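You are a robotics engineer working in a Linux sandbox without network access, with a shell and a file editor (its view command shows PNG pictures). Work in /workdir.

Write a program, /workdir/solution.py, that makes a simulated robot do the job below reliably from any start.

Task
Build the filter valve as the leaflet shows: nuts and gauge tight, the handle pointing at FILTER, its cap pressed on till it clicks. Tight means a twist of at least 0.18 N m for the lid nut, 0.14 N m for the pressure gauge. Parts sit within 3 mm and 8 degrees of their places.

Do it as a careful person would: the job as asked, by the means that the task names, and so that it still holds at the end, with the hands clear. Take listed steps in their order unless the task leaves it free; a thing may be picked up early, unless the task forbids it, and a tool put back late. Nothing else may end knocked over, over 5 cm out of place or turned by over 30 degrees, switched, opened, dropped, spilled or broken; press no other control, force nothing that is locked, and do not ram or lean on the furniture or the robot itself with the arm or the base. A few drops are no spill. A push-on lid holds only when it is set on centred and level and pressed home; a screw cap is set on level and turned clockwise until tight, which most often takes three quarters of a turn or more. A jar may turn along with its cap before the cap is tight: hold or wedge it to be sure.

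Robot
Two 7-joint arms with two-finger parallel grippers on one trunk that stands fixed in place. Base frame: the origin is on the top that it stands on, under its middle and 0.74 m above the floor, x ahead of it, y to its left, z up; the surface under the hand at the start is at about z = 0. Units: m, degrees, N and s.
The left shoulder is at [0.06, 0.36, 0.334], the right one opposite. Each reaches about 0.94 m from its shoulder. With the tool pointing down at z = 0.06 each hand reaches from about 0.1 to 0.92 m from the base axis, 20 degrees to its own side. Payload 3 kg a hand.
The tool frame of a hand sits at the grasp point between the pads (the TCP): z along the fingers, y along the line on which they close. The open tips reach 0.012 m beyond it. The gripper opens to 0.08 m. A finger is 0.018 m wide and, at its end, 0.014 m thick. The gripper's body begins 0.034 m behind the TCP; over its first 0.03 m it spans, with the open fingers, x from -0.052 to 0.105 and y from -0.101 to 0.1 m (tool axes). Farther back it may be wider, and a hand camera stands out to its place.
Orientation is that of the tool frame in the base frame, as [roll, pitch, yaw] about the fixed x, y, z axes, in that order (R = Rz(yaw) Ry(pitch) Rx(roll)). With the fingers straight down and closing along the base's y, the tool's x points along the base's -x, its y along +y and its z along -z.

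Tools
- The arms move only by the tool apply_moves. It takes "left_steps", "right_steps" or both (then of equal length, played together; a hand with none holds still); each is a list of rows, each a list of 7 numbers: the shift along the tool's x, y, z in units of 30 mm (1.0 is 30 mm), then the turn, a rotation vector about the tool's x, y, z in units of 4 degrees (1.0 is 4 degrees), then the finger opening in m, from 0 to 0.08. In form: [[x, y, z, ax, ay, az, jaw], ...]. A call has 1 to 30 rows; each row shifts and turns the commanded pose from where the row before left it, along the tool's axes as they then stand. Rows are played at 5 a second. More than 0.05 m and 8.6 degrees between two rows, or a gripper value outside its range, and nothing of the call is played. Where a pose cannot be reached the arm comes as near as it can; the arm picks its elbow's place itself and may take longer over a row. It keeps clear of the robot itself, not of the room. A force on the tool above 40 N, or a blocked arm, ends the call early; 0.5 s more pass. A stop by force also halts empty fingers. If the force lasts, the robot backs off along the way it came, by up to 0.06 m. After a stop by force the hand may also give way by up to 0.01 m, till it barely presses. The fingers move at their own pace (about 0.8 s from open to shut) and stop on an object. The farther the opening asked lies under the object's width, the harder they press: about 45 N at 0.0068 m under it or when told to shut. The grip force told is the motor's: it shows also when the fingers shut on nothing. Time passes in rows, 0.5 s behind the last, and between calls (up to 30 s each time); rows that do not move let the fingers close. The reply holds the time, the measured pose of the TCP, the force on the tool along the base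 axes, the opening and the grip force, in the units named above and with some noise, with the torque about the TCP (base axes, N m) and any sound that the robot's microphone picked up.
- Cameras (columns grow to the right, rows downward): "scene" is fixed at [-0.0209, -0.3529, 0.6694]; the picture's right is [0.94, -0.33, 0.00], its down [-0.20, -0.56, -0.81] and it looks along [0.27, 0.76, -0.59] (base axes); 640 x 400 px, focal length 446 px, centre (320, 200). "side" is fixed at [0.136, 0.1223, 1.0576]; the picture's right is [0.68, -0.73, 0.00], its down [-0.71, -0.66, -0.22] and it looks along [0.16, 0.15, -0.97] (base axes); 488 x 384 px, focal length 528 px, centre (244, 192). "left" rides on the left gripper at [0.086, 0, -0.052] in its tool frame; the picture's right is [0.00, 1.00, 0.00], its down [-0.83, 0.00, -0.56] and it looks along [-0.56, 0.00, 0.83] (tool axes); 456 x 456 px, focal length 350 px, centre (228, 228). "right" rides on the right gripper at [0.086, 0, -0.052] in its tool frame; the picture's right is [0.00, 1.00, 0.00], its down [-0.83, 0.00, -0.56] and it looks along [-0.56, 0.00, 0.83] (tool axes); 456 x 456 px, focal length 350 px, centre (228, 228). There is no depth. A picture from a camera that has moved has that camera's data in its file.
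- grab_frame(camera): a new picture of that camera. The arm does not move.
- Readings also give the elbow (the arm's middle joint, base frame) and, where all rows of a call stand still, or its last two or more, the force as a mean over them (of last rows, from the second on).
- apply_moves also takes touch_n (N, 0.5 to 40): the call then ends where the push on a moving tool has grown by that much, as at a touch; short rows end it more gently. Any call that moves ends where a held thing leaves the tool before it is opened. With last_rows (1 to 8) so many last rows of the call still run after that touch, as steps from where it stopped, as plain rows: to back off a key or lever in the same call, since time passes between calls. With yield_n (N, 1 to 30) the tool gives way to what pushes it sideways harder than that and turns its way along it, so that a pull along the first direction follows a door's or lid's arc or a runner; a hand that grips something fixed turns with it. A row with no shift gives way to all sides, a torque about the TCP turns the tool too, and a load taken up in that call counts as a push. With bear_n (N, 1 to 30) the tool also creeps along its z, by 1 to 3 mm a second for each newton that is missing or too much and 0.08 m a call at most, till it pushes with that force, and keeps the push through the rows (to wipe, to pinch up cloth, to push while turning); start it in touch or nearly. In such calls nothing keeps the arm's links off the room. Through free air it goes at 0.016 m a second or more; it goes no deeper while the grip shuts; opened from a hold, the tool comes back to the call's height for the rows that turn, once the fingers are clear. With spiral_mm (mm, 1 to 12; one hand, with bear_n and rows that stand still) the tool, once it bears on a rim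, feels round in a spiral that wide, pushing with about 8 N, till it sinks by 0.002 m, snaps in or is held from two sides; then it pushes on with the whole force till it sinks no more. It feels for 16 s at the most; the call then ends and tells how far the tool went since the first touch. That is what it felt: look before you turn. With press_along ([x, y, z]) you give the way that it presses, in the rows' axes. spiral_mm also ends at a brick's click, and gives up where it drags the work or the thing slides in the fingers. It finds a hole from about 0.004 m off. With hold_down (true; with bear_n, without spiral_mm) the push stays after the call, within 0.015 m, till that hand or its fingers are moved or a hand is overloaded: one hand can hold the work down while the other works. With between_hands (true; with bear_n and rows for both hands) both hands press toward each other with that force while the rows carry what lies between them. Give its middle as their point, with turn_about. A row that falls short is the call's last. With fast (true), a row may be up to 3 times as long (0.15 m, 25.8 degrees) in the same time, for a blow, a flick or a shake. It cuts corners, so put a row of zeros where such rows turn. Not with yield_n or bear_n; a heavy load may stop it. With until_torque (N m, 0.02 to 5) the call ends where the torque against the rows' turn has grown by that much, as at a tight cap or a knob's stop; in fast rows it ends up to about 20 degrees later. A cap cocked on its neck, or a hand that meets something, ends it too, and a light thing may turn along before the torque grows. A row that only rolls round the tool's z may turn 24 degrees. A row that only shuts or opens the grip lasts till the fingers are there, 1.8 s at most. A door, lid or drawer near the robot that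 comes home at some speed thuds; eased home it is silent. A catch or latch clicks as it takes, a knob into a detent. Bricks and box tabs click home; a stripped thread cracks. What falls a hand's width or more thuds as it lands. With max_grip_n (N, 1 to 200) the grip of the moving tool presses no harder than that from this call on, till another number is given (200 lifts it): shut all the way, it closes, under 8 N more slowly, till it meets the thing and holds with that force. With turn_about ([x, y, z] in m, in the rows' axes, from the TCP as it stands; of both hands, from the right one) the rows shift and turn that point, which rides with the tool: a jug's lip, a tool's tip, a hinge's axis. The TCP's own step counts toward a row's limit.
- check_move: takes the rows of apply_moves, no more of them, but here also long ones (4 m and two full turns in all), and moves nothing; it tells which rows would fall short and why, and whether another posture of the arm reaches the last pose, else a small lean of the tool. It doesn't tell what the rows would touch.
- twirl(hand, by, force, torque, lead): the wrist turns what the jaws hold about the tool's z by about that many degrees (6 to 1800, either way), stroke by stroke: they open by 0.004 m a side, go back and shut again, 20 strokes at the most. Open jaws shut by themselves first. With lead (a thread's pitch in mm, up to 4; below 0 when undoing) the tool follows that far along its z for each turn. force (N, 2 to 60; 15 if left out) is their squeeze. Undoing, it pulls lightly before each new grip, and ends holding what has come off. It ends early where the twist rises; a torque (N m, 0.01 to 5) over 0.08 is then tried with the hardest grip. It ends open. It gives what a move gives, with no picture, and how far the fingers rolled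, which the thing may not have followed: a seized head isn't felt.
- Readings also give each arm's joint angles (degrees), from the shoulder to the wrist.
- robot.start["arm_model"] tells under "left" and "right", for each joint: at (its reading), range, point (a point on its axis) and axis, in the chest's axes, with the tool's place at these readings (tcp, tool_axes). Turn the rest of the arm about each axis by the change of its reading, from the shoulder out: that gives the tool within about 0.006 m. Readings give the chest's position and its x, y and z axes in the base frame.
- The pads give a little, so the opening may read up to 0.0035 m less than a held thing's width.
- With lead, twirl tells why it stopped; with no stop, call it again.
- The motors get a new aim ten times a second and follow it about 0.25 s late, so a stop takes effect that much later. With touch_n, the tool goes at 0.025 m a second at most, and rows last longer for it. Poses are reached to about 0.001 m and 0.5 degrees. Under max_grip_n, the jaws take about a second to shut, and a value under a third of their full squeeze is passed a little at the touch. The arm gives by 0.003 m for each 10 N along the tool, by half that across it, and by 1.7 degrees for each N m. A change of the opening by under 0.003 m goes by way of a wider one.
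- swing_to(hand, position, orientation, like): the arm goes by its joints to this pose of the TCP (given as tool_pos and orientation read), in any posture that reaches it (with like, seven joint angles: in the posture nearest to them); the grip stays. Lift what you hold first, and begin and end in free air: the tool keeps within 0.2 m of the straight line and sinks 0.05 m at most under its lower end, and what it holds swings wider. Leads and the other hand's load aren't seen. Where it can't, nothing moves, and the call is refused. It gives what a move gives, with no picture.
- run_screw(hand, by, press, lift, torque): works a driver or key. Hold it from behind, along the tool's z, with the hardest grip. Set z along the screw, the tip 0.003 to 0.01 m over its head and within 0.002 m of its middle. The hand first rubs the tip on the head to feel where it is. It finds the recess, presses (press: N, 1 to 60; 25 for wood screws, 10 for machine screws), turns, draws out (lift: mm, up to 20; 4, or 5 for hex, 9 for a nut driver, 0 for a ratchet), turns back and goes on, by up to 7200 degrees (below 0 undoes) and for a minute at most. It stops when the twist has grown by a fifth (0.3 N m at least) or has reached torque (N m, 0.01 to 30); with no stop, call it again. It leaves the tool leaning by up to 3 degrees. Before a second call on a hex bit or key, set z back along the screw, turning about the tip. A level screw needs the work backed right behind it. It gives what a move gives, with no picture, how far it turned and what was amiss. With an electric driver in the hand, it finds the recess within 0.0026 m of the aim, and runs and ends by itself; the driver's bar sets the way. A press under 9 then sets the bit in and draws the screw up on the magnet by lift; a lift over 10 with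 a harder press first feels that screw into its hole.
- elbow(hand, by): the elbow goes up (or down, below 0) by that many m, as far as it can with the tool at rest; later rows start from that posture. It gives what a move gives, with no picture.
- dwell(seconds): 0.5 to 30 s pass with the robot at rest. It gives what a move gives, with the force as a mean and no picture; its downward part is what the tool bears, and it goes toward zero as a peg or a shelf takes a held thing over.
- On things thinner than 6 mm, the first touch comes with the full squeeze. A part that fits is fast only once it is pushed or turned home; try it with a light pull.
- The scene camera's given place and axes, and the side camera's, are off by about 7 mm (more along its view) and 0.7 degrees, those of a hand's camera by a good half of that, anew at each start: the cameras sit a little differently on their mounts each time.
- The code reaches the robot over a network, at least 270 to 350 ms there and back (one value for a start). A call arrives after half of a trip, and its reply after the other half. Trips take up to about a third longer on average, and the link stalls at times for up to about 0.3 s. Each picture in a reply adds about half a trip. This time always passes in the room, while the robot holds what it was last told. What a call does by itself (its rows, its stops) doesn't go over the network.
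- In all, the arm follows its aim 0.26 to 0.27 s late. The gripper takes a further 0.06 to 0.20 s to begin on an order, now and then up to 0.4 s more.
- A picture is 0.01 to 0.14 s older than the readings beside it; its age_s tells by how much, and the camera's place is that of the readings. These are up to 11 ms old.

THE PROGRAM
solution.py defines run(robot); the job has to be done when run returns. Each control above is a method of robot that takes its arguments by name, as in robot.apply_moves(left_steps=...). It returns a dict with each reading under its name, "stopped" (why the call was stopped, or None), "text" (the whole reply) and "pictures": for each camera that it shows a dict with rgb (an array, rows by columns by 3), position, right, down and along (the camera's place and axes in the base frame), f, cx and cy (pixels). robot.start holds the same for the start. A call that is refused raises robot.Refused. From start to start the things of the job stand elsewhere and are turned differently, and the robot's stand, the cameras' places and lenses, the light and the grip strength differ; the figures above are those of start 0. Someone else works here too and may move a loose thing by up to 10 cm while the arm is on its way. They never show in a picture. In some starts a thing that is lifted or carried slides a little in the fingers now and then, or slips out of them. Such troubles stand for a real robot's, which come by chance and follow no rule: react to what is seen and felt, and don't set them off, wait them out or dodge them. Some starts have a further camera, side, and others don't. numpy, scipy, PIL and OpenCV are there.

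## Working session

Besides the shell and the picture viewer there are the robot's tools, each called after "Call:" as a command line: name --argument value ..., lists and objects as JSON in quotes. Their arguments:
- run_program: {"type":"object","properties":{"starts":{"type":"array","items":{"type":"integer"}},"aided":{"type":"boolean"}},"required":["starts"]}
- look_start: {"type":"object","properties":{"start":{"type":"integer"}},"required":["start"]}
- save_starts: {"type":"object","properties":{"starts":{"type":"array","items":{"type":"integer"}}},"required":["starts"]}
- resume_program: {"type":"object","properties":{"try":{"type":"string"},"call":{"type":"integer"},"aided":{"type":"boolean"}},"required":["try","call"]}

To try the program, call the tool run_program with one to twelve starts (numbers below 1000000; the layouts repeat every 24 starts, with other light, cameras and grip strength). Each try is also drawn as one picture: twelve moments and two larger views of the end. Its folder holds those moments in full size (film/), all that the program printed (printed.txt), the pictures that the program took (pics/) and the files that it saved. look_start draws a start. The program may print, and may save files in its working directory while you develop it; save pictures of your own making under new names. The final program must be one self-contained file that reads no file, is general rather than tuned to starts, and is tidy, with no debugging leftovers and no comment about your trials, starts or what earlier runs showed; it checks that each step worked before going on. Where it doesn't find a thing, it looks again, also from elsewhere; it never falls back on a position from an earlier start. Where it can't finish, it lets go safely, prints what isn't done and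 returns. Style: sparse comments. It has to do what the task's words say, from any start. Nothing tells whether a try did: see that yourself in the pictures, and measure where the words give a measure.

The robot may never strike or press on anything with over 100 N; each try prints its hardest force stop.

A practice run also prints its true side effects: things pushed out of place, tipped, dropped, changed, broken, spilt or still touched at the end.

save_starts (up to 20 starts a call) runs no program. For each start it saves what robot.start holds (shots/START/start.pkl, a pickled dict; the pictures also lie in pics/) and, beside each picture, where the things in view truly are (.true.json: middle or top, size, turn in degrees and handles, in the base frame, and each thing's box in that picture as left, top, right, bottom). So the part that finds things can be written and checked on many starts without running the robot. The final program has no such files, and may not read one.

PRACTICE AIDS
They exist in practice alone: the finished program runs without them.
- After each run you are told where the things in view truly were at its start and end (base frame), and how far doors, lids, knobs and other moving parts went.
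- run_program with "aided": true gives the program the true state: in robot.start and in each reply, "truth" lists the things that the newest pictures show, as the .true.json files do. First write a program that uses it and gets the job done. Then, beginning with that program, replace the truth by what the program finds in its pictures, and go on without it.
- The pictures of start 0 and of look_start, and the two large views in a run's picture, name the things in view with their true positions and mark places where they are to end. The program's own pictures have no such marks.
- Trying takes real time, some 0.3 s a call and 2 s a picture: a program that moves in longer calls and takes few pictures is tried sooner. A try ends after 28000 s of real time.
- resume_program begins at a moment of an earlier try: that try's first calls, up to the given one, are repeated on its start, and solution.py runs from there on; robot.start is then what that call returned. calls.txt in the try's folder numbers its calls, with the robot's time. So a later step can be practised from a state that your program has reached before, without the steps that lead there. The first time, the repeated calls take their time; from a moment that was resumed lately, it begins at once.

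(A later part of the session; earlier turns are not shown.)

```bash
cd /workdir; cat src/00_head.py src/10_kin.py src/20_parts.py
```

```text
"""Builds the filter valve as its leaflet shows, with the left hand and its camera."""

from collections import namedtuple
from contextlib import suppress
from functools import cached_property
from operator import itemgetter

import cv2
import numpy as np
from scipy import linalg, ndimage, optimize
from scipy.spatial.transform import Rotation


# ---------------------------------------------------------------- geometry

def turn(axis, degrees):
    """Rotation matrices about x, y or z (0, 1, 2) for any array of angles."""
    a = np.radians(np.asarray(degrees, float))
    i, j = (axis + 1) % 3, (axis + 2) % 3
    m = np.zeros(a.shape + (3, 3))
    m[..., axis, axis] = 1
    m[..., i, i] = m[..., j, j] = np.cos(a)
    m[..., j, i] = np.sin(a)
    m[..., i, j] = -np.sin(a)
    return m


def wrap(angle, period=360.0):
    return (angle + period / 2) % period - period / 2


def heading(v):
    return float(np.degrees(np.arctan2(v[1], v[0])))


def unit(degrees):
    return turn(2, degrees)[..., 0]


def rotvec(m):
    return Rotation.from_matrix(m).as_rotvec(degrees=True)


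def from_rotvec(v):
    return Rotation.from_rotvec(v, degrees=True).as_matrix()


def tool_axes(yaw, lean=0.0, roll=0.0):
    """Fingers down with the camera toward `yaw`; lean tips the hand toward its camera, roll toward a finger."""
    return turn(2, yaw) @ turn(1, lean) @ turn(0, 180.0 + np.asarray(roll))


# ---------------------------------------------------------------- arm model

UPPER, CRANK, FOREARM, WRIST, FLANGE = 0.316, 0.0825, 0.384, 0.088, 0.207

# Balls round the links of the right arm, which the left one mirrors: (link, x, y, z, radius).
BALLS = np.array([
    (1, 0, 0, -0.16, 0.058), (1, 0, -0.03, -0.09, 0.06), (1, 0, -0.07, 0, 0.06), (1, 0, 0, 0, 0.058),
    (2, 0, 0.07, 0, 0.06), (2, 0, 0.03, 0.09, 0.06), (2, 0, 0, 0.16, 0.058),
    (3, 0, 0, 0.22, 0.058), (3, 0.045, 0.03, 0.275, 0.058),
    (4, 0, 0.055, 0, 0.056), (4, 0, -0.055, 0, 0.056), (4, -0.04, -0.03, 0.045, 0.058), (4, -0.0825, 0, 0.1, 0.058),
    (5, 0, 0, -0.225, 0.058), (5, 0, 0.045, -0.16, 0.04), (5, 0, 0.08, -0.09, 0.035), (5, 0, 0.075, 0, 0.055),
    (6, 0, 0, 0, 0.052), (6, -0.088, 0, -0.035, 0.048), (6, -0.088, 0, 0.02, 0.048),
    (7, 0, 0, -0.125, 0.047), (7, 0.09, 0, -0.058, 0.02), (7, -0.035, 0, -0.065, 0.02), (7, 0, 0, -0.005, 0.018),
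    *[(7, 0, y, z, 0.03) for y in (-0.075, -0.025, 0.025, 0.075) for z in (-0.062, -0.1)]])
BALL_LINK, BALL_AT, BALL_RADIUS = BALLS[:, 0].astype(int), BALLS[:, 1:4], BALLS[:, 4]
TRUNK, LIMB = BALL_LINK <= 2, BALL_LINK >= 5


class Kinematics:
    def __init__(self, start, hand):
        model = start["arm_model"][hand]
        self.shoulder = np.array(model["point"][0]) + start["chest position"]
        self.limits = np.array(model["range"], float)
        side = np.sign(model["axis"][0][2])
        self.sign = np.array([side, 1, side, 1, side, 1, side])
        self.ball_at = BALL_AT * [1, side, 1]

    def frames(self, q):
        """Origins and axes of the stand, the six links and the tool."""
        a = np.asarray(q, float) * self.sign
        axes = [np.broadcast_to(np.eye(3), a.shape[:-1] + (3, 3))]
        for joint in range(7):
            axes.append(axes[-1] @ turn(1 if joint % 2 else 2, a[..., joint]))
        shoulder = np.broadcast_to(self.shoulder, a.shape[:-1] + (3,))
        elbow = shoulder + axes[3] @ [CRANK, 0, UPPER]
        wrist = elbow + axes[4] @ [-CRANK, 0, FOREARM]
        tcp = wrist + axes[6] @ [-WRIST, 0, FLANGE]
        return np.stack([shoulder] * 4 + [elbow, wrist, wrist, tcp], -2), np.stack(axes, -3)

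    def tool(self, q):
        origins, axes = self.frames(q)
        return origins[..., 7, :], axes[..., 7, :, :]

    def balls(self, q):
        origins, axes = self.frames(q)
        return origins[..., BALL_LINK, :] + (axes[..., BALL_LINK, :, :] @ self.ball_at[..., None])[..., 0]

    def slack(self, q):
        return np.minimum(q - self.limits[:, 0], self.limits[:, 1] - q)

    def postures(self, p, R, step=4.0):
        """All joint angles that give this tool pose, sampled along the last joint."""
        q7 = np.arange(self.limits[6, 0] + step / 2, self.limits[6, 1], step) * self.sign[6]
        R6 = R @ turn(2, -q7)
        reach = p - R6 @ [-WRIST, 0, FLANGE] - self.shoulder
        l1, l2 = np.hypot(UPPER, CRANK), np.hypot(FOREARM, CRANK)
        found = []
        with np.errstate(invalid="ignore"):
            bend = np.arccos(((reach ** 2).sum(1) - l1 ** 2 - l2 ** 2) / (2 * l1 * l2))
            q4 = np.degrees(np.arctan(CRANK / UPPER) + np.arctan(CRANK / FOREARM) + bend)
            v4 = turn(1, -q4) @ [CRANK, 0, UPPER] + [-CRANK, 0, FOREARM]
            v6 = np.einsum("nij,ni->nj", R6, reach)
            spread = np.arccos(v4[:, 2] / np.hypot(v6[:, 0], v6[:, 2]))
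            for way in (-1, 1):
                q6 = wrap(np.degrees(way * spread - np.arctan2(v6[:, 0], v6[:, 2])) - 70) + 70
                u = np.einsum("nij,nj->ni", turn(1, q6), v6)
                q5 = wrap(np.degrees(np.arctan2(0, v4[:, 0]) - np.arctan2(u[:, 1], u[:, 0])))
                R3 = R6 @ turn(1, -q6) @ turn(2, -q5) @ turn(1, -q4)
                for s in (-1, 1):
                    q1 = np.degrees(np.arctan2(s * R3[:, 1, 2], s * R3[:, 0, 2]))
                    q2 = s * np.degrees(np.arccos(R3[:, 2, 2]))
                    q3 = np.degrees(np.arctan2(s * R3[:, 2, 1], -s * R3[:, 2, 0]))
                    found.append(np.stack([q1, q2, q3, q4, q5, q6, q7], 1) * self.sign)
            found = np.concatenate(found)
            return found[(self.slack(found) > 0).all(1)]

    def follow(self, q, p, R, steps=6):
        """Carry postures to a nearby pose with the least joint motion; also tells which of them arrive."""
        q = np.array(q, float)
        for left in [*range(steps, 0, -1), 1, 1]:
            origins, axes = self.frames(q)
            tcp = origins[:, 7]
            joint = np.stack([axes[:, k + 1, :, 1 if k % 2 else 2] for k in range(7)], 1) * self.sign[:, None]
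            J = np.concatenate([np.cross(joint, tcp[:, None] - origins[:, 1:]), 0.2 * joint], 2)
            miss = np.c_[p - tcp, 0.2 * np.radians(rotvec(R @ axes[:, 7].transpose(0, 2, 1)))]
            push = np.linalg.solve(J.transpose(0, 2, 1) @ J + 1e-5 * np.eye(6), miss[..., None] / left)
            q = q + np.degrees(J @ push)[..., 0]
        return q, np.linalg.norm(miss, axis=1) < 0.002


def ball_gap(a, b, use_a=slice(None), use_b=slice(None)):
    apart = np.linalg.norm(a[..., use_a, None, :] - b[..., None, use_b, :], axis=-1)
    return (apart - BALL_RADIUS[use_a, None] - BALL_RADIUS[use_b]).min((-1, -2))


# ---------------------------------------------------------------- the parts

class Shape:
    """A part in its own frame (given in mm): upright cylinders, and the circles and lines that show as edges."""

    def __init__(self, solids, rims=(), lines=(), sides=()):
        self.solids = self.opaque = np.array(solids, float).reshape(-1, 5) / 1000
        self.sides = np.array(sides, float).reshape(-1, 5) / 1000
        points, tangents = [np.zeros((0, 3))], [np.zeros((0, 3))]
        for x, y, r, z in rims:
            angles = np.linspace(0, 360, int(np.clip(4 * r, 20, 110)), endpoint=False)
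            points.append([x, y, z] + r * unit(angles))
            tangents.append(unit(angles + 90))
        for x0, y0, x1, y1, z in lines:
            run = np.array([x1 - x0, y1 - y0, 0.0])
            share = np.linspace(0.1, 0.9, max(3, int(np.linalg.norm(run) / 2)))
            points.append([x0, y0, z] + share[:, None] * run)
            tangents.append(np.tile(run / np.linalg.norm(run), (len(share), 1)))
        self.points, self.tangents = np.vstack(points) / 1000, np.vstack(tangents)
        self.measure()

    def measure(self):
        self.cans = np.array([np.vstack([[x, y, z] + r * unit(np.arange(0, 360, 18)) for z in ends])
                              for x, y, r, *ends in self.solids])
        self.radius = (np.hypot(*self.solids[:, :2].T) + self.solids[:, 2]).max()
        self.height = self.solids[:, 4].max()
        self.centre = (self.hull.min(0) + self.hull.max(0)) / 2
        self.size = np.linalg.norm(self.hull - self.centre, axis=1).max()

    @property
    def footprint(self):
        """Points round and within the part's outline, at the level of its foot."""
        return np.vstack([[x, y, 0] + r * unit(np.linspace(0, 360, int(400 * r) + 5, endpoint=False))
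                          for x, y, outer in np.unique(self.solids[:, :3], axis=0) for r in np.arange(outer, 0.004, -0.024)]
                         + [np.zeros(3)])

    @property
    def hull(self):
        return self.cans.reshape(-1, 3)

    def edges(self, eye):
        """Edge points and their directions as seen from `eye`, with the cylinders' outlines."""
        points, tangents = [self.points], [self.tangents]
        for x, y, r, z0, z1 in self.sides:
            toward = eye[:2] - [x, y]
            far = np.linalg.norm(toward)
            if far > 2 * r:
                heights = np.arange(z0 + 0.001, z1, 0.0015)[:, None] * [0, 0, 1]
                for way in (-1, 1):
                    points.append([x, y, 0] + r * unit(heading(toward) + way * np.degrees(np.arccos(r / far))) + heights)
                    tangents.append(np.tile([0.0, 0, 1], (len(heights), 1)))
        return np.vstack(points), np.vstack(tangents)


class Assembly(Shape):
    """The body together with the parts that have been fitted to it."""

    def __init__(self, fitted=()):
        super().__init__(BODY_SOLIDS, BODY_RIMS)
        for kind, at in fitted:
            shape, at = SHAPES[kind], np.array(at) / 1000
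            shift = np.array([at[0], at[1], 0, at[2], at[2]])
            self.solids = self.opaque = np.vstack([self.solids, shape.solids + shift])
            self.sides = np.vstack([self.sides, shape.sides + shift])
            self.points = np.vstack([self.points, shape.points + at])
            self.tangents = np.vstack([self.tangents, shape.tangents])
        self.measure()


class Coil(Shape):
    def __init__(self, r, wire, pitch, top, turns):
        super().__init__([(0, 0, r + wire, 0, top + wire)])
        self.wire, self.angles = wire / 1000, np.linspace(-360 * turns, 0, int(60 * turns))
        self.middle = (r * unit(self.angles) + (top + pitch * self.angles / 360)[:, None] * [0, 0, 1]) / 1000
        self.along = unit(self.angles + 90) + [0, 0, pitch / (2 * np.pi * r)]
        self.opaque = np.zeros((0, 5))

    def edges(self, eye):
        """The outlines of the wire's end turns, where they stand against the background."""
        out = np.cross(self.along, eye - self.middle)
        out *= self.wire / np.linalg.norm(out, axis=1, keepdims=True)
        facing = unit(self.angles) @ unit(heading(eye))
        top, bottom = self.angles > -355, self.angles < self.angles[0] + 355
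        outer, inner = (top & (facing < 0.2)) | (bottom & (facing > 0.2)), top & (facing > 0.3)
        return (np.vstack([(self.middle + out)[outer], (self.middle - out)[inner]]),
                np.vstack([self.along[outer], self.along[inner]]))


def outline(corners, z):
    return [(*a, *b, z) for a, b in zip(corners, corners[1:] + corners[:1])]


def mirrored(half):
    return half + [(-x, y) for x, y in reversed(half) if x]


def ring(r, hole, h):
    return Shape([(0, 0, r, 0, h)], [(0, 0, r - 0.1, 0.5), (0, 0, r, h - 0.4), (0, 0, hole, h)])


def spokes():
    for angle in range(90, 450, 72):
        out, across = unit(angle)[:2], unit(angle + 90)[:2]
        for way in (-2.6, 2.6):
            yield (*(13 * out + way * across), *(46 * out + way * across), 5)


# The gauge post, the lid's FILTER mark and the handle's tip all lie toward -y.
STUDS = [(59.25, -41.47), (-59.25, -41.47), (-46.47, 55.39), (46.47, 55.39)]
POST = (0, -102.4)
PORTS = [(72, 0), (-72, 0), (0, 72)]
BODY_SOLIDS = ([(0, 0, 60, 0, 66), (*POST, 10.8, 25, 61.5), (*POST, 4.5, 0, 68.5), (0, -80, 10, 25, 46)]
               + [(*s, 12.4, 54, 66) for s in STUDS] + [(*s, 4, 0, 82) for s in STUDS]
               + [(*p, 24, 0, 48) for p in PORTS])
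BODY_RIMS = ([(0, 0, 59.9, 66.1), (0, 0, 55.1, 66.1), (*POST, 10.8, 61.5), (*POST, 3.9, 68.5)]
             + [(*s, 12.36, 66) for s in STUDS] + [(*s, 3.2, 82) for s in STUDS])
SECTOR = [(17.5, 9, 42, 22.3, 8.5), (42, 22.3, 47.5, 0, 8.5), (21, 7, 41, 17.5, 15.5)]
HANDLE_OUTLINE = mirrored([(0, -33.8), (15, -12), (15, 14), (9, 25.5), (9.8, 81), (4, 88)])

SHAPES = {
    "gasket": Shape([(0, 0, 53.3, 0, 5), (0, 0, 11, 0, 17)],
                    [(0, 0, 53.1, 5), (0, 0, 47.1, 5), (0, 0, 10.9, 17), (0, 0, 4.2, 17)], spokes()),
    "rotor": Shape([(0, 0, 51.3, 0, 8.5), (0, 0, 16.5, 0, 23), (0, 0, 8, 0, 94), (0, 0, 2.5, 0, 100.5)],
                   [(0, 0, 51.2, 8.5), (0, 0, 16.4, 23)],
                   [(x0 * x, y0 * y, x1 * x, y1 * y, z) for x0, y0, x1, y1, z in SECTOR for x in (-1, 1) for y in (-1, 1)],
                   [(0, 0, 7.7, 30, 74)]),
    "seat": ring(17, 9.6, 8),
    "collar": ring(21.3, 8.2, 8),
    "spring": Coil(12.9, 1.4, 4.0, 17.8, 4),
    "lid": Shape([(0, 0, 60.7, 0, 14), (0, 0, 24.5, 0, 56)] + [(*s, 12.4, 6, 14) for s in STUDS],
                 [(0, 0, 60.6, 14), (0, 0, 24.4, 56), (0, 0, 8.4, 56)]
                 + [(*s, r, 14) for s in STUDS for r in (12.4, 4.55)]),
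    "nut": Shape([(0, 0, 12.4, 3, 16), (0, 0, 8.5, 0, 3)], [(0, 0, 12.2, 16), (0, 0, 4.3, 16), (0, 0, 6.2, 16)]),
    "gauge": Shape([(0, 0, 21, 11, 30), (0, 0, 8.5, 0, 11)], [(0, 0, 19.4, 30.2)], sides=[(0, 0, 21, 12, 28)]),
    "handle": Shape([(0, 0, 15, 0, 18), (0, -17, 9, 0, 18)] + [(0, y, 9, 0, 18) for y in range(20, 81, 12)],
                    lines=outline(HANDLE_OUTLINE, 17.8) + outline(mirrored([(5.6, -8.5), (5.6, 8.5)]), 18)
                    + outline(mirrored([(0, -29.7), (5.3, -19.3)]), 18)),
    "cap": Shape([(0, 0, 12.3, 0, 11.5)], [(0, 0, 12.3, 0.3), (0, 0, 11.7, 11.4)], sides=[(0, 0, 12.3, 0, 10)]),
}


# The turn after which a part looks the same again; the round ones are left out.
PERIODS = {"body": 360, "gasket": 72, "rotor": 180, "spring": 360, "lid": 360, "handle": 360}


class Part:
    def __init__(self, kind, xy, yaw=0.0):
        self.kind, self.shape = kind, Assembly() if kind == "body" else SHAPES[kind]
        self.p, self.R = np.array([xy[0], xy[1], 0.0]), turn(2, yaw)
        self.freedom, self.score = [0, 1, 5] if kind in PERIODS else [0, 1], 0.0

    @property
    def yaw(self):
        return heading(self.R[:, 0])

    @property
    def upright(self):
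        return self.R[2, 2] > 0.999

    @property
    def middle(self):
        return self.p + self.R @ self.shape.centre

    def at(self, x=0.0, y=0.0, z=0.0):
        """The place of a point given in the part's own mm."""
        return self.p + self.R @ [x, y, z] / 1000

    def reverse(self):
        self.p, self.R = self.at(z=1000 * self.shape.height), self.R @ turn(0, 180)

    def cylinders(self):
        s = self.shape.solids
        if not self.upright:
            return np.array([[*self.middle[:2], self.shape.size / 2, 0, self.shape.size]])
        return np.c_[self.p[:2] + s[:, :2] @ self.R[:2, :2].T, s[:, 2], s[:, 3:] + self.p[2]]
```

```bash
cd /workdir; cat src/40_arm.py
```

```text
# ---------------------------------------------------------------- room and motion

def box_points(x, y, z, spacing=0.011):
    """Points on the sides and the front face of a box in the tool frame."""
    grid = np.meshgrid(*[np.linspace(a, b, int(np.ceil(abs(b - a) / s)) + 1)
                         for (a, b), s in zip((x, y, z), (spacing, spacing, 2 * spacing))])
    points = np.stack(grid, -1).reshape(-1, 3)
    return points[np.isin(points[:, 0], x) | np.isin(points[:, 1], y) | (points[:, 2] == max(z))]


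PALM = np.vstack([box_points((-0.031, 0.031), (-0.101, 0.101), (-0.078, -0.034)),
                  box_points((-0.052, -0.04), (-0.019, 0.019), (-0.08, -0.04)),
                  box_points((0.072, 0.107), (-0.015, 0.015), (-0.07, -0.036))])


def finger_points(gap):
    tip = box_points((-0.009, 0.009), (gap / 2, gap / 2 + 0.014), (-0.008, 0.012), 0.009)
    shank = box_points((-0.011, 0.011), (gap / 2 + 0.01, gap / 2 + 0.026), (-0.034, -0.02))
    one = np.vstack([tip, shank])
    return np.vstack([one, one * [1, -1, 1]])


def distance(points, solids, limit):
    """How far the points lie from the nearest of some upright cylinders, up to `limit`."""
    gap, low, high = np.full(len(points), limit, np.float32), points.min(0) - limit, points.max(0) + limit
    for x, y, r, z0, z1 in solids.tolist():
        if low[0] - r < x < high[0] + r and low[1] - r < y < high[1] + r and z1 > low[2] and z0 < high[2]:
            out, up = np.hypot(points[:, 0] - x, points[:, 1] - y) - r, np.maximum(points[:, 2] - z1, z0 - points[:, 2])
            gap = np.minimum(gap, np.where((out > 0) & (up > 0), np.hypot(out, up), np.maximum(out, up)))
    return gap


class Room:
    """What the arm has to keep clear of: the parts, a height map of all else on the table, and the wall behind."""

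    CELL = 0.008
    LOW, HIGH = np.array([-0.2, -0.6, 0.0]), np.array([0.88, 1.1, 0.4])
    # The trunk, which leans back, and the stands of the arms, as upright cylinders.
    ROBOT = np.array([(x, 0, 0.04, -1, 0.11) for x in (-0.05, 0, 0.035)]
                     + [(-0.03 * k, 0, 0.025, -1, 0.16 + 0.15 * k) for k in range(7)]
                     + [(x, y, r, -1, top) for y in (-0.36, 0.36)
                        for x, r, top in ((0.072, 0.091, 0.093), (0.072, 0.075, 0.3), (-0.03, 0.075, 0.1))])

    def __init__(self):
        self.parts, self.wall = [], 0.65
        ticks = [np.arange(a, b, self.CELL) for a, b in zip(self.LOW, self.HIGH)]
        self.grid = np.stack(np.meshgrid(*ticks[:2], [0.0], indexing="ij"), -1)[:, :, 0]
        self.levels = ticks[2]
        self.set_heights(np.where(self.grid[..., 0] > 0.5, 0.27, 0.12))

    def set_heights(self, heights):
        self.heights = heights
        solid = (heights[..., None] > 0) & (self.levels <= heights[..., None])
        self.field = ((ndimage.distance_transform_edt(~solid) - ndimage.distance_transform_edt(solid))
                      * self.CELL - self.CELL / 2).astype(np.float32)

    def add(self, part):
        """Enter a part that has been found, and may have been taken for an obstacle before."""
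        self.parts.append(part)
        under = np.linalg.norm((self.grid - part.p)[..., :2], axis=2) < part.shape.radius + 0.016
        if part.upright and 0 < self.heights[under].max(initial=0) < 0.07:
            self.set_heights(self.heights * ~under)

    def find_wall(self):
        """The leaflet leans on the wall, so that is where the heights top out."""
        tops = self.grid[(self.heights > 0.26).argmax(0), 0, 0]
        if (tops > 0.55).any():
            self.wall = np.median(tops[tops > 0.55]) + 0.015

    def clearance(self, points, skip=(), limit=0.15):
        """Distance of each point from the nearest obstacle other than the table."""
        flat = points.reshape(-1, 3).astype(np.float32)
        gap = ndimage.map_coordinates(self.field, (flat - self.LOW).T / self.CELL, order=1, mode="nearest")
        gap = np.minimum(gap + np.maximum(flat[:, 2] - self.HIGH[2], 0), distance(flat, self.ROBOT, limit))
        gap = np.minimum(gap, self.wall - flat[:, 0])
        low, high = flat.min(0) - limit - 0.16, flat.max(0) + limit + 0.16
        for part in self.parts:
            if part not in skip and (low < part.p).all() and (part.p < high).all():
                local = (flat - part.p.astype(np.float32)) @ part.R.astype(np.float32)
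                gap = np.minimum(gap, distance(local, part.shape.solids, limit))
        return gap.reshape(points.shape[:-1])


class Trouble(Exception):
    """A step did not work as it should."""


class OutOfReach(Trouble):
    pass


class Missing(Trouble):
    pass


class BodyMoved(Trouble):
    pass


class Misplaced(Trouble):
    """A loose part is not where or how it was thought to lie."""

    def __init__(self, part, message):
        super().__init__(message)
        self.part = part


# The arm swings to the first of the poses and goes through the others by rows.
Option = namedtuple("Option", "poses cost detail", defaults=[0.0, None])


class Journey:
    """Finds postures to swing through on the way to a goal, clear of the room and with the hand about upright."""

    def __init__(self, arm, goal, need):
        self.arm, self.kin, self.need = arm, arm.kin, need
        self.ends = np.array([arm.q, goal])
        self.places, (self.own, self.room) = arm.kin.tool(self.ends)[0], arm.gaps(self.ends)

    def margins(self, q):
        """How much more clearance than needed the postures have; near the ends of the way less is needed."""
        own, room = self.arm.gaps(q)
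        away = np.linalg.norm(self.kin.tool(q)[0][..., None, :] - self.places, axis=-1)
        need = (np.minimum(self.room - 0.004, 0.8 * self.room) + 0.25 * away).min(-1).clip(max=self.need)
        return np.stack([own - min(0.015, self.own.min() - 0.003), room - need], -1)

    def clear(self, a, b):
        q = np.linspace(a, b, int(abs(b - a).max() / 3) + 3)
        return self.margins(q).min() > 0 and self.kin.tool(q)[1][:, 2, 2].max() < -0.6

    def length(self, a, b):
        return max(abs(b - a)[:6].max(), 0.4 * abs(b - a)[6], 200 * np.linalg.norm(np.subtract(*self.kin.tool([a, b])[0])))

    def branch(self, tree, toward, count):
        """A new leaf: straight above the root at first, later a random one that tends up and to the other end."""
        if count < 3:
            p, R = self.kin.tool(tree[0][0])
            return tree[0] + [self.kin.follow(tree[0], p + [0, 0, 0.06 * (count + 1)], R)[0][0]]
        dice = self.arm.dice
        stem = tree[dice.integers(len(tree))]
        leaves = stem[-1] + dice.normal(size=(max(4, 400 // count), 7)) * dice.uniform(6, 30)
        p, R = self.kin.tool(leaves)
        merit = (np.minimum(p[:, 2], 0.26) - 0.4 * R[:, 2, 2] - np.linalg.norm(leaves - toward, axis=1) / 1000
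                 - (self.kin.slack(leaves).min(1) < 4))
        return stem + [leaves[merit.argmax()]]

    def explore(self):
        if self.clear(*self.ends):
            return list(self.ends)
        trees = [[[end]] for end in self.ends]
        for count in range(500):
            side = count % 2
            new = self.branch(trees[side], self.ends[1 - side], count // 2)
            if self.kin.slack(new[-1]).min() < 3 or not self.clear(*new[-2:]):
                continue
            trees[side].append(new)
            for near in sorted(trees[1 - side], key=lambda way: np.linalg.norm(way[-1] - new[-1]))[:3]:
                if self.clear(new[-1], near[-1]):
                    return self.shorten(near + new[::-1] if side else new + near[::-1])
        return None

    def shorten(self, way, longest=np.inf):
        short = [way[0]]
        while len(way) > 1:
            way = way[next(k for k in range(len(way) - 1, 0, -1)
                           if k == 1 or (self.length(way[0], way[k]) < longest and self.clear(way[0], way[k]))):]
            short.append(way[0])
        return short

    def faults(self, q):
        p, R = self.kin.tool(q)
        height = p[..., 2] + R[..., 2, :] @ self.arm.load.mean(0)
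        return np.concatenate([40 * (R @ self.arm.upward)[..., :2], 70 * (height[..., None] - 0.07),
                               1200 * np.minimum(self.margins(q) - 0.014, 0), 2 * np.minimum(self.kin.slack(q) - 7, 0)], -1)

    def level_out(self, way):
        """Bend a way toward carrying the load upright and low."""
        q = np.vstack([np.linspace(a, b, int(self.length(a, b) / 8) + 2)[:-1] for a, b in zip(way, way[1:])] + [way[-1]])
        spring = np.kron(np.diff(np.eye(len(q)), 1, axis=0), np.diag([0.6] * 6 + [0.25]))
        for damping in np.linspace(0.2, 2, 10 if len(q) > 2 else 0):
            f = self.faults(q[1:-1, None] + 0.5 * np.eye(8, 7, -1))
            J = np.vstack([linalg.block_diag(*((f[:, 1:] - f[:, :1]) / 0.5).transpose(0, 2, 1)), spring[:, 7:-7]])
            step = np.linalg.solve(J.T @ J + damping * np.eye(J.shape[1]), J.T @ np.r_[f[:, 0].ravel(), spring @ q.ravel()])
            q[1:-1] -= step.reshape(-1, 7) / max(1, abs(step).max() / 5)
        return list(q)

    def way(self):
        best = way = self.explore()
        if way and len(self.arm.load):
            self.need *= 0.75
            for _ in range(5):
                way = self.level_out(way)
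                if all(self.clear(a, b) for a, b in zip(way, way[1:])):
                    best = self.shorten(way, 26)
                way = self.shorten(way, 15)
        return best


class Arm:
    def __init__(self, robot, hand, state, room):
        self.robot, self.hand, self.state, self.room = robot, hand, state, room
        self.kin = Kinematics(robot.start, hand)
        self.aim, self.jaw = self.pose, 0.08
        self.mount = np.zeros(6)
        self.other = None
        self.load, self.upward = np.zeros((0, 3)), None
        self.target, self.tried, self.heard = self.q, [], False
        self.berth = 0.04
        self.dice = np.random.default_rng(0)

    def read(self, name):
        return np.array(self.state[f"{self.hand}_{name}"], float)

    @property
    def pose(self):
        return self.read("tool_pos"), Rotation.from_euler("xyz", self.read("orientation"), degrees=True).as_matrix()

    @property
    def q(self):
        return self.read("joint angles")

    @property
    def gap(self):
        return float(self.read("finger_gap"))

    def call(self, control, **arguments):
        try:
            reply = getattr(self.robot, control)(**arguments)
        except self.robot.Refused as refusal:
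            raise OutOfReach("the robot refused a move") from refusal
        self.state.update(reply)
        self.heard |= any(sound in str(reply.get("heard")) for sound in ("snap", "click"))
        return reply

    def shot(self):
        picture = self.robot.grab_frame(camera=self.hand)["pictures"][self.hand]
        return Shot(picture, self.mount, self.gap)

    def rows(self, stops):
        """Rows through the given (place, axes, opening) stops, from the commanded pose on."""
        rows, (p0, R0) = [], self.aim
        for p, R, jaw in stops:
            rows.append([*(R0.T @ (p - p0) / 0.03).tolist(), *(rotvec(R0.T @ R) / 4).tolist(), float(jaw)])
            p0, R0 = p, R
        return {f"{self.hand}_steps": rows}

    def play(self, stops, **guards):
        """Play the stops; returns why the call was stopped, if it was."""
        for first in range(0, len(stops), 30):
            batch, start = stops[first:first + 30], self.aim
            stopped = self.call("apply_moves", **self.rows(batch), **guards)["stopped"]
            self.aim, self.jaw = batch[-1][:2], batch[-1][2]
            if stopped or guards.keys() & {"bear_n", "yield_n"}:
                self.aim = self.pose
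                if "yield_n" not in guards and all(np.linalg.norm(rotvec(start[1].T @ stop[1])) < 0.1 for stop in batch):
                    self.aim = self.aim[0], start[1]
            if stopped:
                return stopped
        return None

    def path(self, p, R=None, step=0.02, jaw=None, ease=True, start=None):
        """Stops along a straight line that slow down toward its end."""
        p0, R0 = start or self.aim
        p, R = np.asarray(p, float), R0 if R is None else R
        twist = rotvec(R0.T @ R)
        count = max(np.linalg.norm(p - p0) / step, np.linalg.norm(twist) / 7, 1)
        if ease and np.linalg.norm(p - p0) > 0.004:
            shares = np.sin(np.linspace(0, np.pi / 2, int(np.ceil(1.6 * count)) + 3)[1:])
        else:
            shares = np.linspace(0, 1, int(np.ceil(count - 1e-6)) + 1)[1:]
        return [(p0 + s * (p - p0), R0 @ from_rotvec(s * twist), self.jaw if jaw is None else jaw) for s in shares]

    def line(self, p, R=None, step=0.02, jaw=None, ease=True, **guards):
        return self.play(self.path(p, R, step, jaw, ease), **guards)

    def move(self, *way, **settings):
        """A line that nothing should stop."""
        if self.line(*way, **settings):
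            raise Trouble("the arm was stopped on its way")

    def draw_back(self, distance, step=0.012):
        p, R = self.aim
        self.move(p - distance * R[:, 2], step=step)

    def grip(self, jaw, force=200):
        return self.play([(*self.aim, jaw)] * 2, max_grip_n=force)

    def can_follow(self, *poses):
        reply = self.robot.check_move(**self.rows([(p, R, self.jaw) for p, R in poses]))
        return "fall short" not in reply["text"]

    def gaps(self, q, hand=True):
        """Clearance of postures from the robot itself and from the room."""
        balls = self.kin.balls(q)
        own = np.minimum(ball_gap(balls, balls, LIMB, TRUNK) - 0.038,
                         ball_gap(balls, self.other.kin.balls(self.other.q), ~TRUNK) - 0.015)
        links = (BALL_LINK > 2) & ((BALL_LINK < 7) | (BALL_AT[:, 2] < -0.11))
        points, radii = balls[..., links, :], BALL_RADIUS[links]
        if hand:
            p, R = self.kin.tool(q)
            carried = np.vstack([PALM[::5], finger_points(self.gap)[::4], self.load])
            points = np.concatenate([points, p[..., None, :] + carried @ np.swapaxes(R, -1, -2)], -2)
            radii = np.r_[radii, np.zeros(len(carried))]
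        return own, (np.minimum(self.room.clearance(points), points[..., 2]) - radii).min(-1)

    def swing(self, start, goal, longest=60.0):
        """Swing from posture to posture in legs, short enough to keep the arm on the checked way."""
        span = abs(goal - start)[:6].max()
        if span <= longest:
            p, R = self.kin.tool(goal)
            try:
                reply = self.call("swing_to", hand=self.hand, position=p.tolist(), like=goal.tolist(),
                                  orientation=Rotation.from_matrix(R).as_euler("xyz", degrees=True).tolist())
                self.aim = self.pose if reply["stopped"] else (p, R)
                if reply["stopped"]:
                    self.berth += 0.03
                    raise Trouble("the arm was stopped on its way")
                if len(self.load) and self.gap < 0.003:
                    raise Trouble("a part slipped out of the fingers")
                return True
            except OutOfReach:
                if span < 5:
                    return False
        stops = np.linspace(start, goal, max(2, int(np.ceil(span / longest))) + 1)
        return all(self.swing(a, b) for a, b in zip(stops, stops[1:]))

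    def travel(self, goal):
        """Swing to a posture, giving the room a wider berth after each knock if there is such a way."""
        for need in sorted({self.berth, 0.04, 0.018}, reverse=True):
            way = Journey(self, goal, need).way()
            if way:
                return all(self.swing(a, b) for a, b in zip(way, way[1:]))
        return False

    def plans(self, options, opening, skip=(), floor=0.0008):
        """Rank the options, each with the postures in which the arm could begin it."""
        places, axes = (np.array([[pose[k] for pose in option.poses] for option in options]) for k in (0, 1))
        hand = np.vstack([PALM, finger_points(opening)])
        wanted = np.r_[np.full(len(PALM), 0.016), np.full(len(hand) - len(PALM), 0.008)]
        points = places[:, :, None] + hand @ np.swapaxes(axes, -1, -2)
        spare = np.where(points[..., 2] < floor, -9, self.room.clearance(points, skip, 0.016) / wanted).min((1, 2))
        costs = np.array([option.cost for option in options]) + 3 * (1 - spare) ** 2 + 4 * (spare < 0.25)
        found, tried = [], 0
        for k in np.argsort(costs):
            if tried >= 24 or (tried >= 6 and costs[k] > min(f[0] for f in found) + 0.5):
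                break
            first = self.kin.postures(places[k, 0], axes[k, 0]) if spare[k] > 0.05 else []
            if not len(first):
                continue
            chain, good = [first], True
            for p, R in options[k].poses[1:]:
                q, arrived = self.kin.follow(chain[-1], p, R)
                chain, good = chain + [q], good & arrived
            chain = np.array(chain)
            own, room = self.gaps(chain, hand=False)
            slack = self.kin.slack(chain).min((0, 2))
            good &= (slack > 3) & (own[0] > 0.012) & (own.min(0) > 0.001) & (room.min(0) > 0.01)
            cost = (costs[k] + 1.5 * np.clip(1 - slack / 20, 0, 1) ** 2 + 1.5 * np.clip(1 - own.min(0) / 0.04, 0, 1) ** 2
                    + 2 * np.clip(1 - room.min(0) / 0.06, 0, 1) ** 2 + np.linalg.norm(chain[:2] - first, axis=2).max(0) / 80
                    + np.linalg.norm((first - self.q) * [1, 1, 1, 1, 1, 1, 0.4], axis=1) / 500
                    + (first[:, 1] / 110) ** 4 + 0.5 * (first[:, 2] / 120) ** 2
                    + sum(abs(first - q).max(1) < 30 for q in self.tried))
            chosen = []
            for i in np.flatnonzero(good)[np.argsort(cost[good])]:
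                if len(chosen) < 3 and all(abs(first[i] - first[j]).max() > 40 for j in chosen):
                    chosen.append(i)
                    found.append((cost[i], options[k], first[i]))
            tried += bool(chosen)
        return sorted(found, key=lambda f: f[0])

    def approach(self, options, opening, **limits):
        """Go to the first pose of the best option that the arm can carry out, and return that option."""
        for _, option, posture in self.plans(options, opening, **limits)[:14] if options else ():
            self.target = posture
            if self.travel(posture):
                self.aim = option.poses[0]
                if len(option.poses) == 1 or self.can_follow(*option.poses[1:]):
                    return option
        raise OutOfReach("no way for the arm to get there")


def descent(p, R, back):
    return [(p - back * R[:, 2], R), (p, R)]
```

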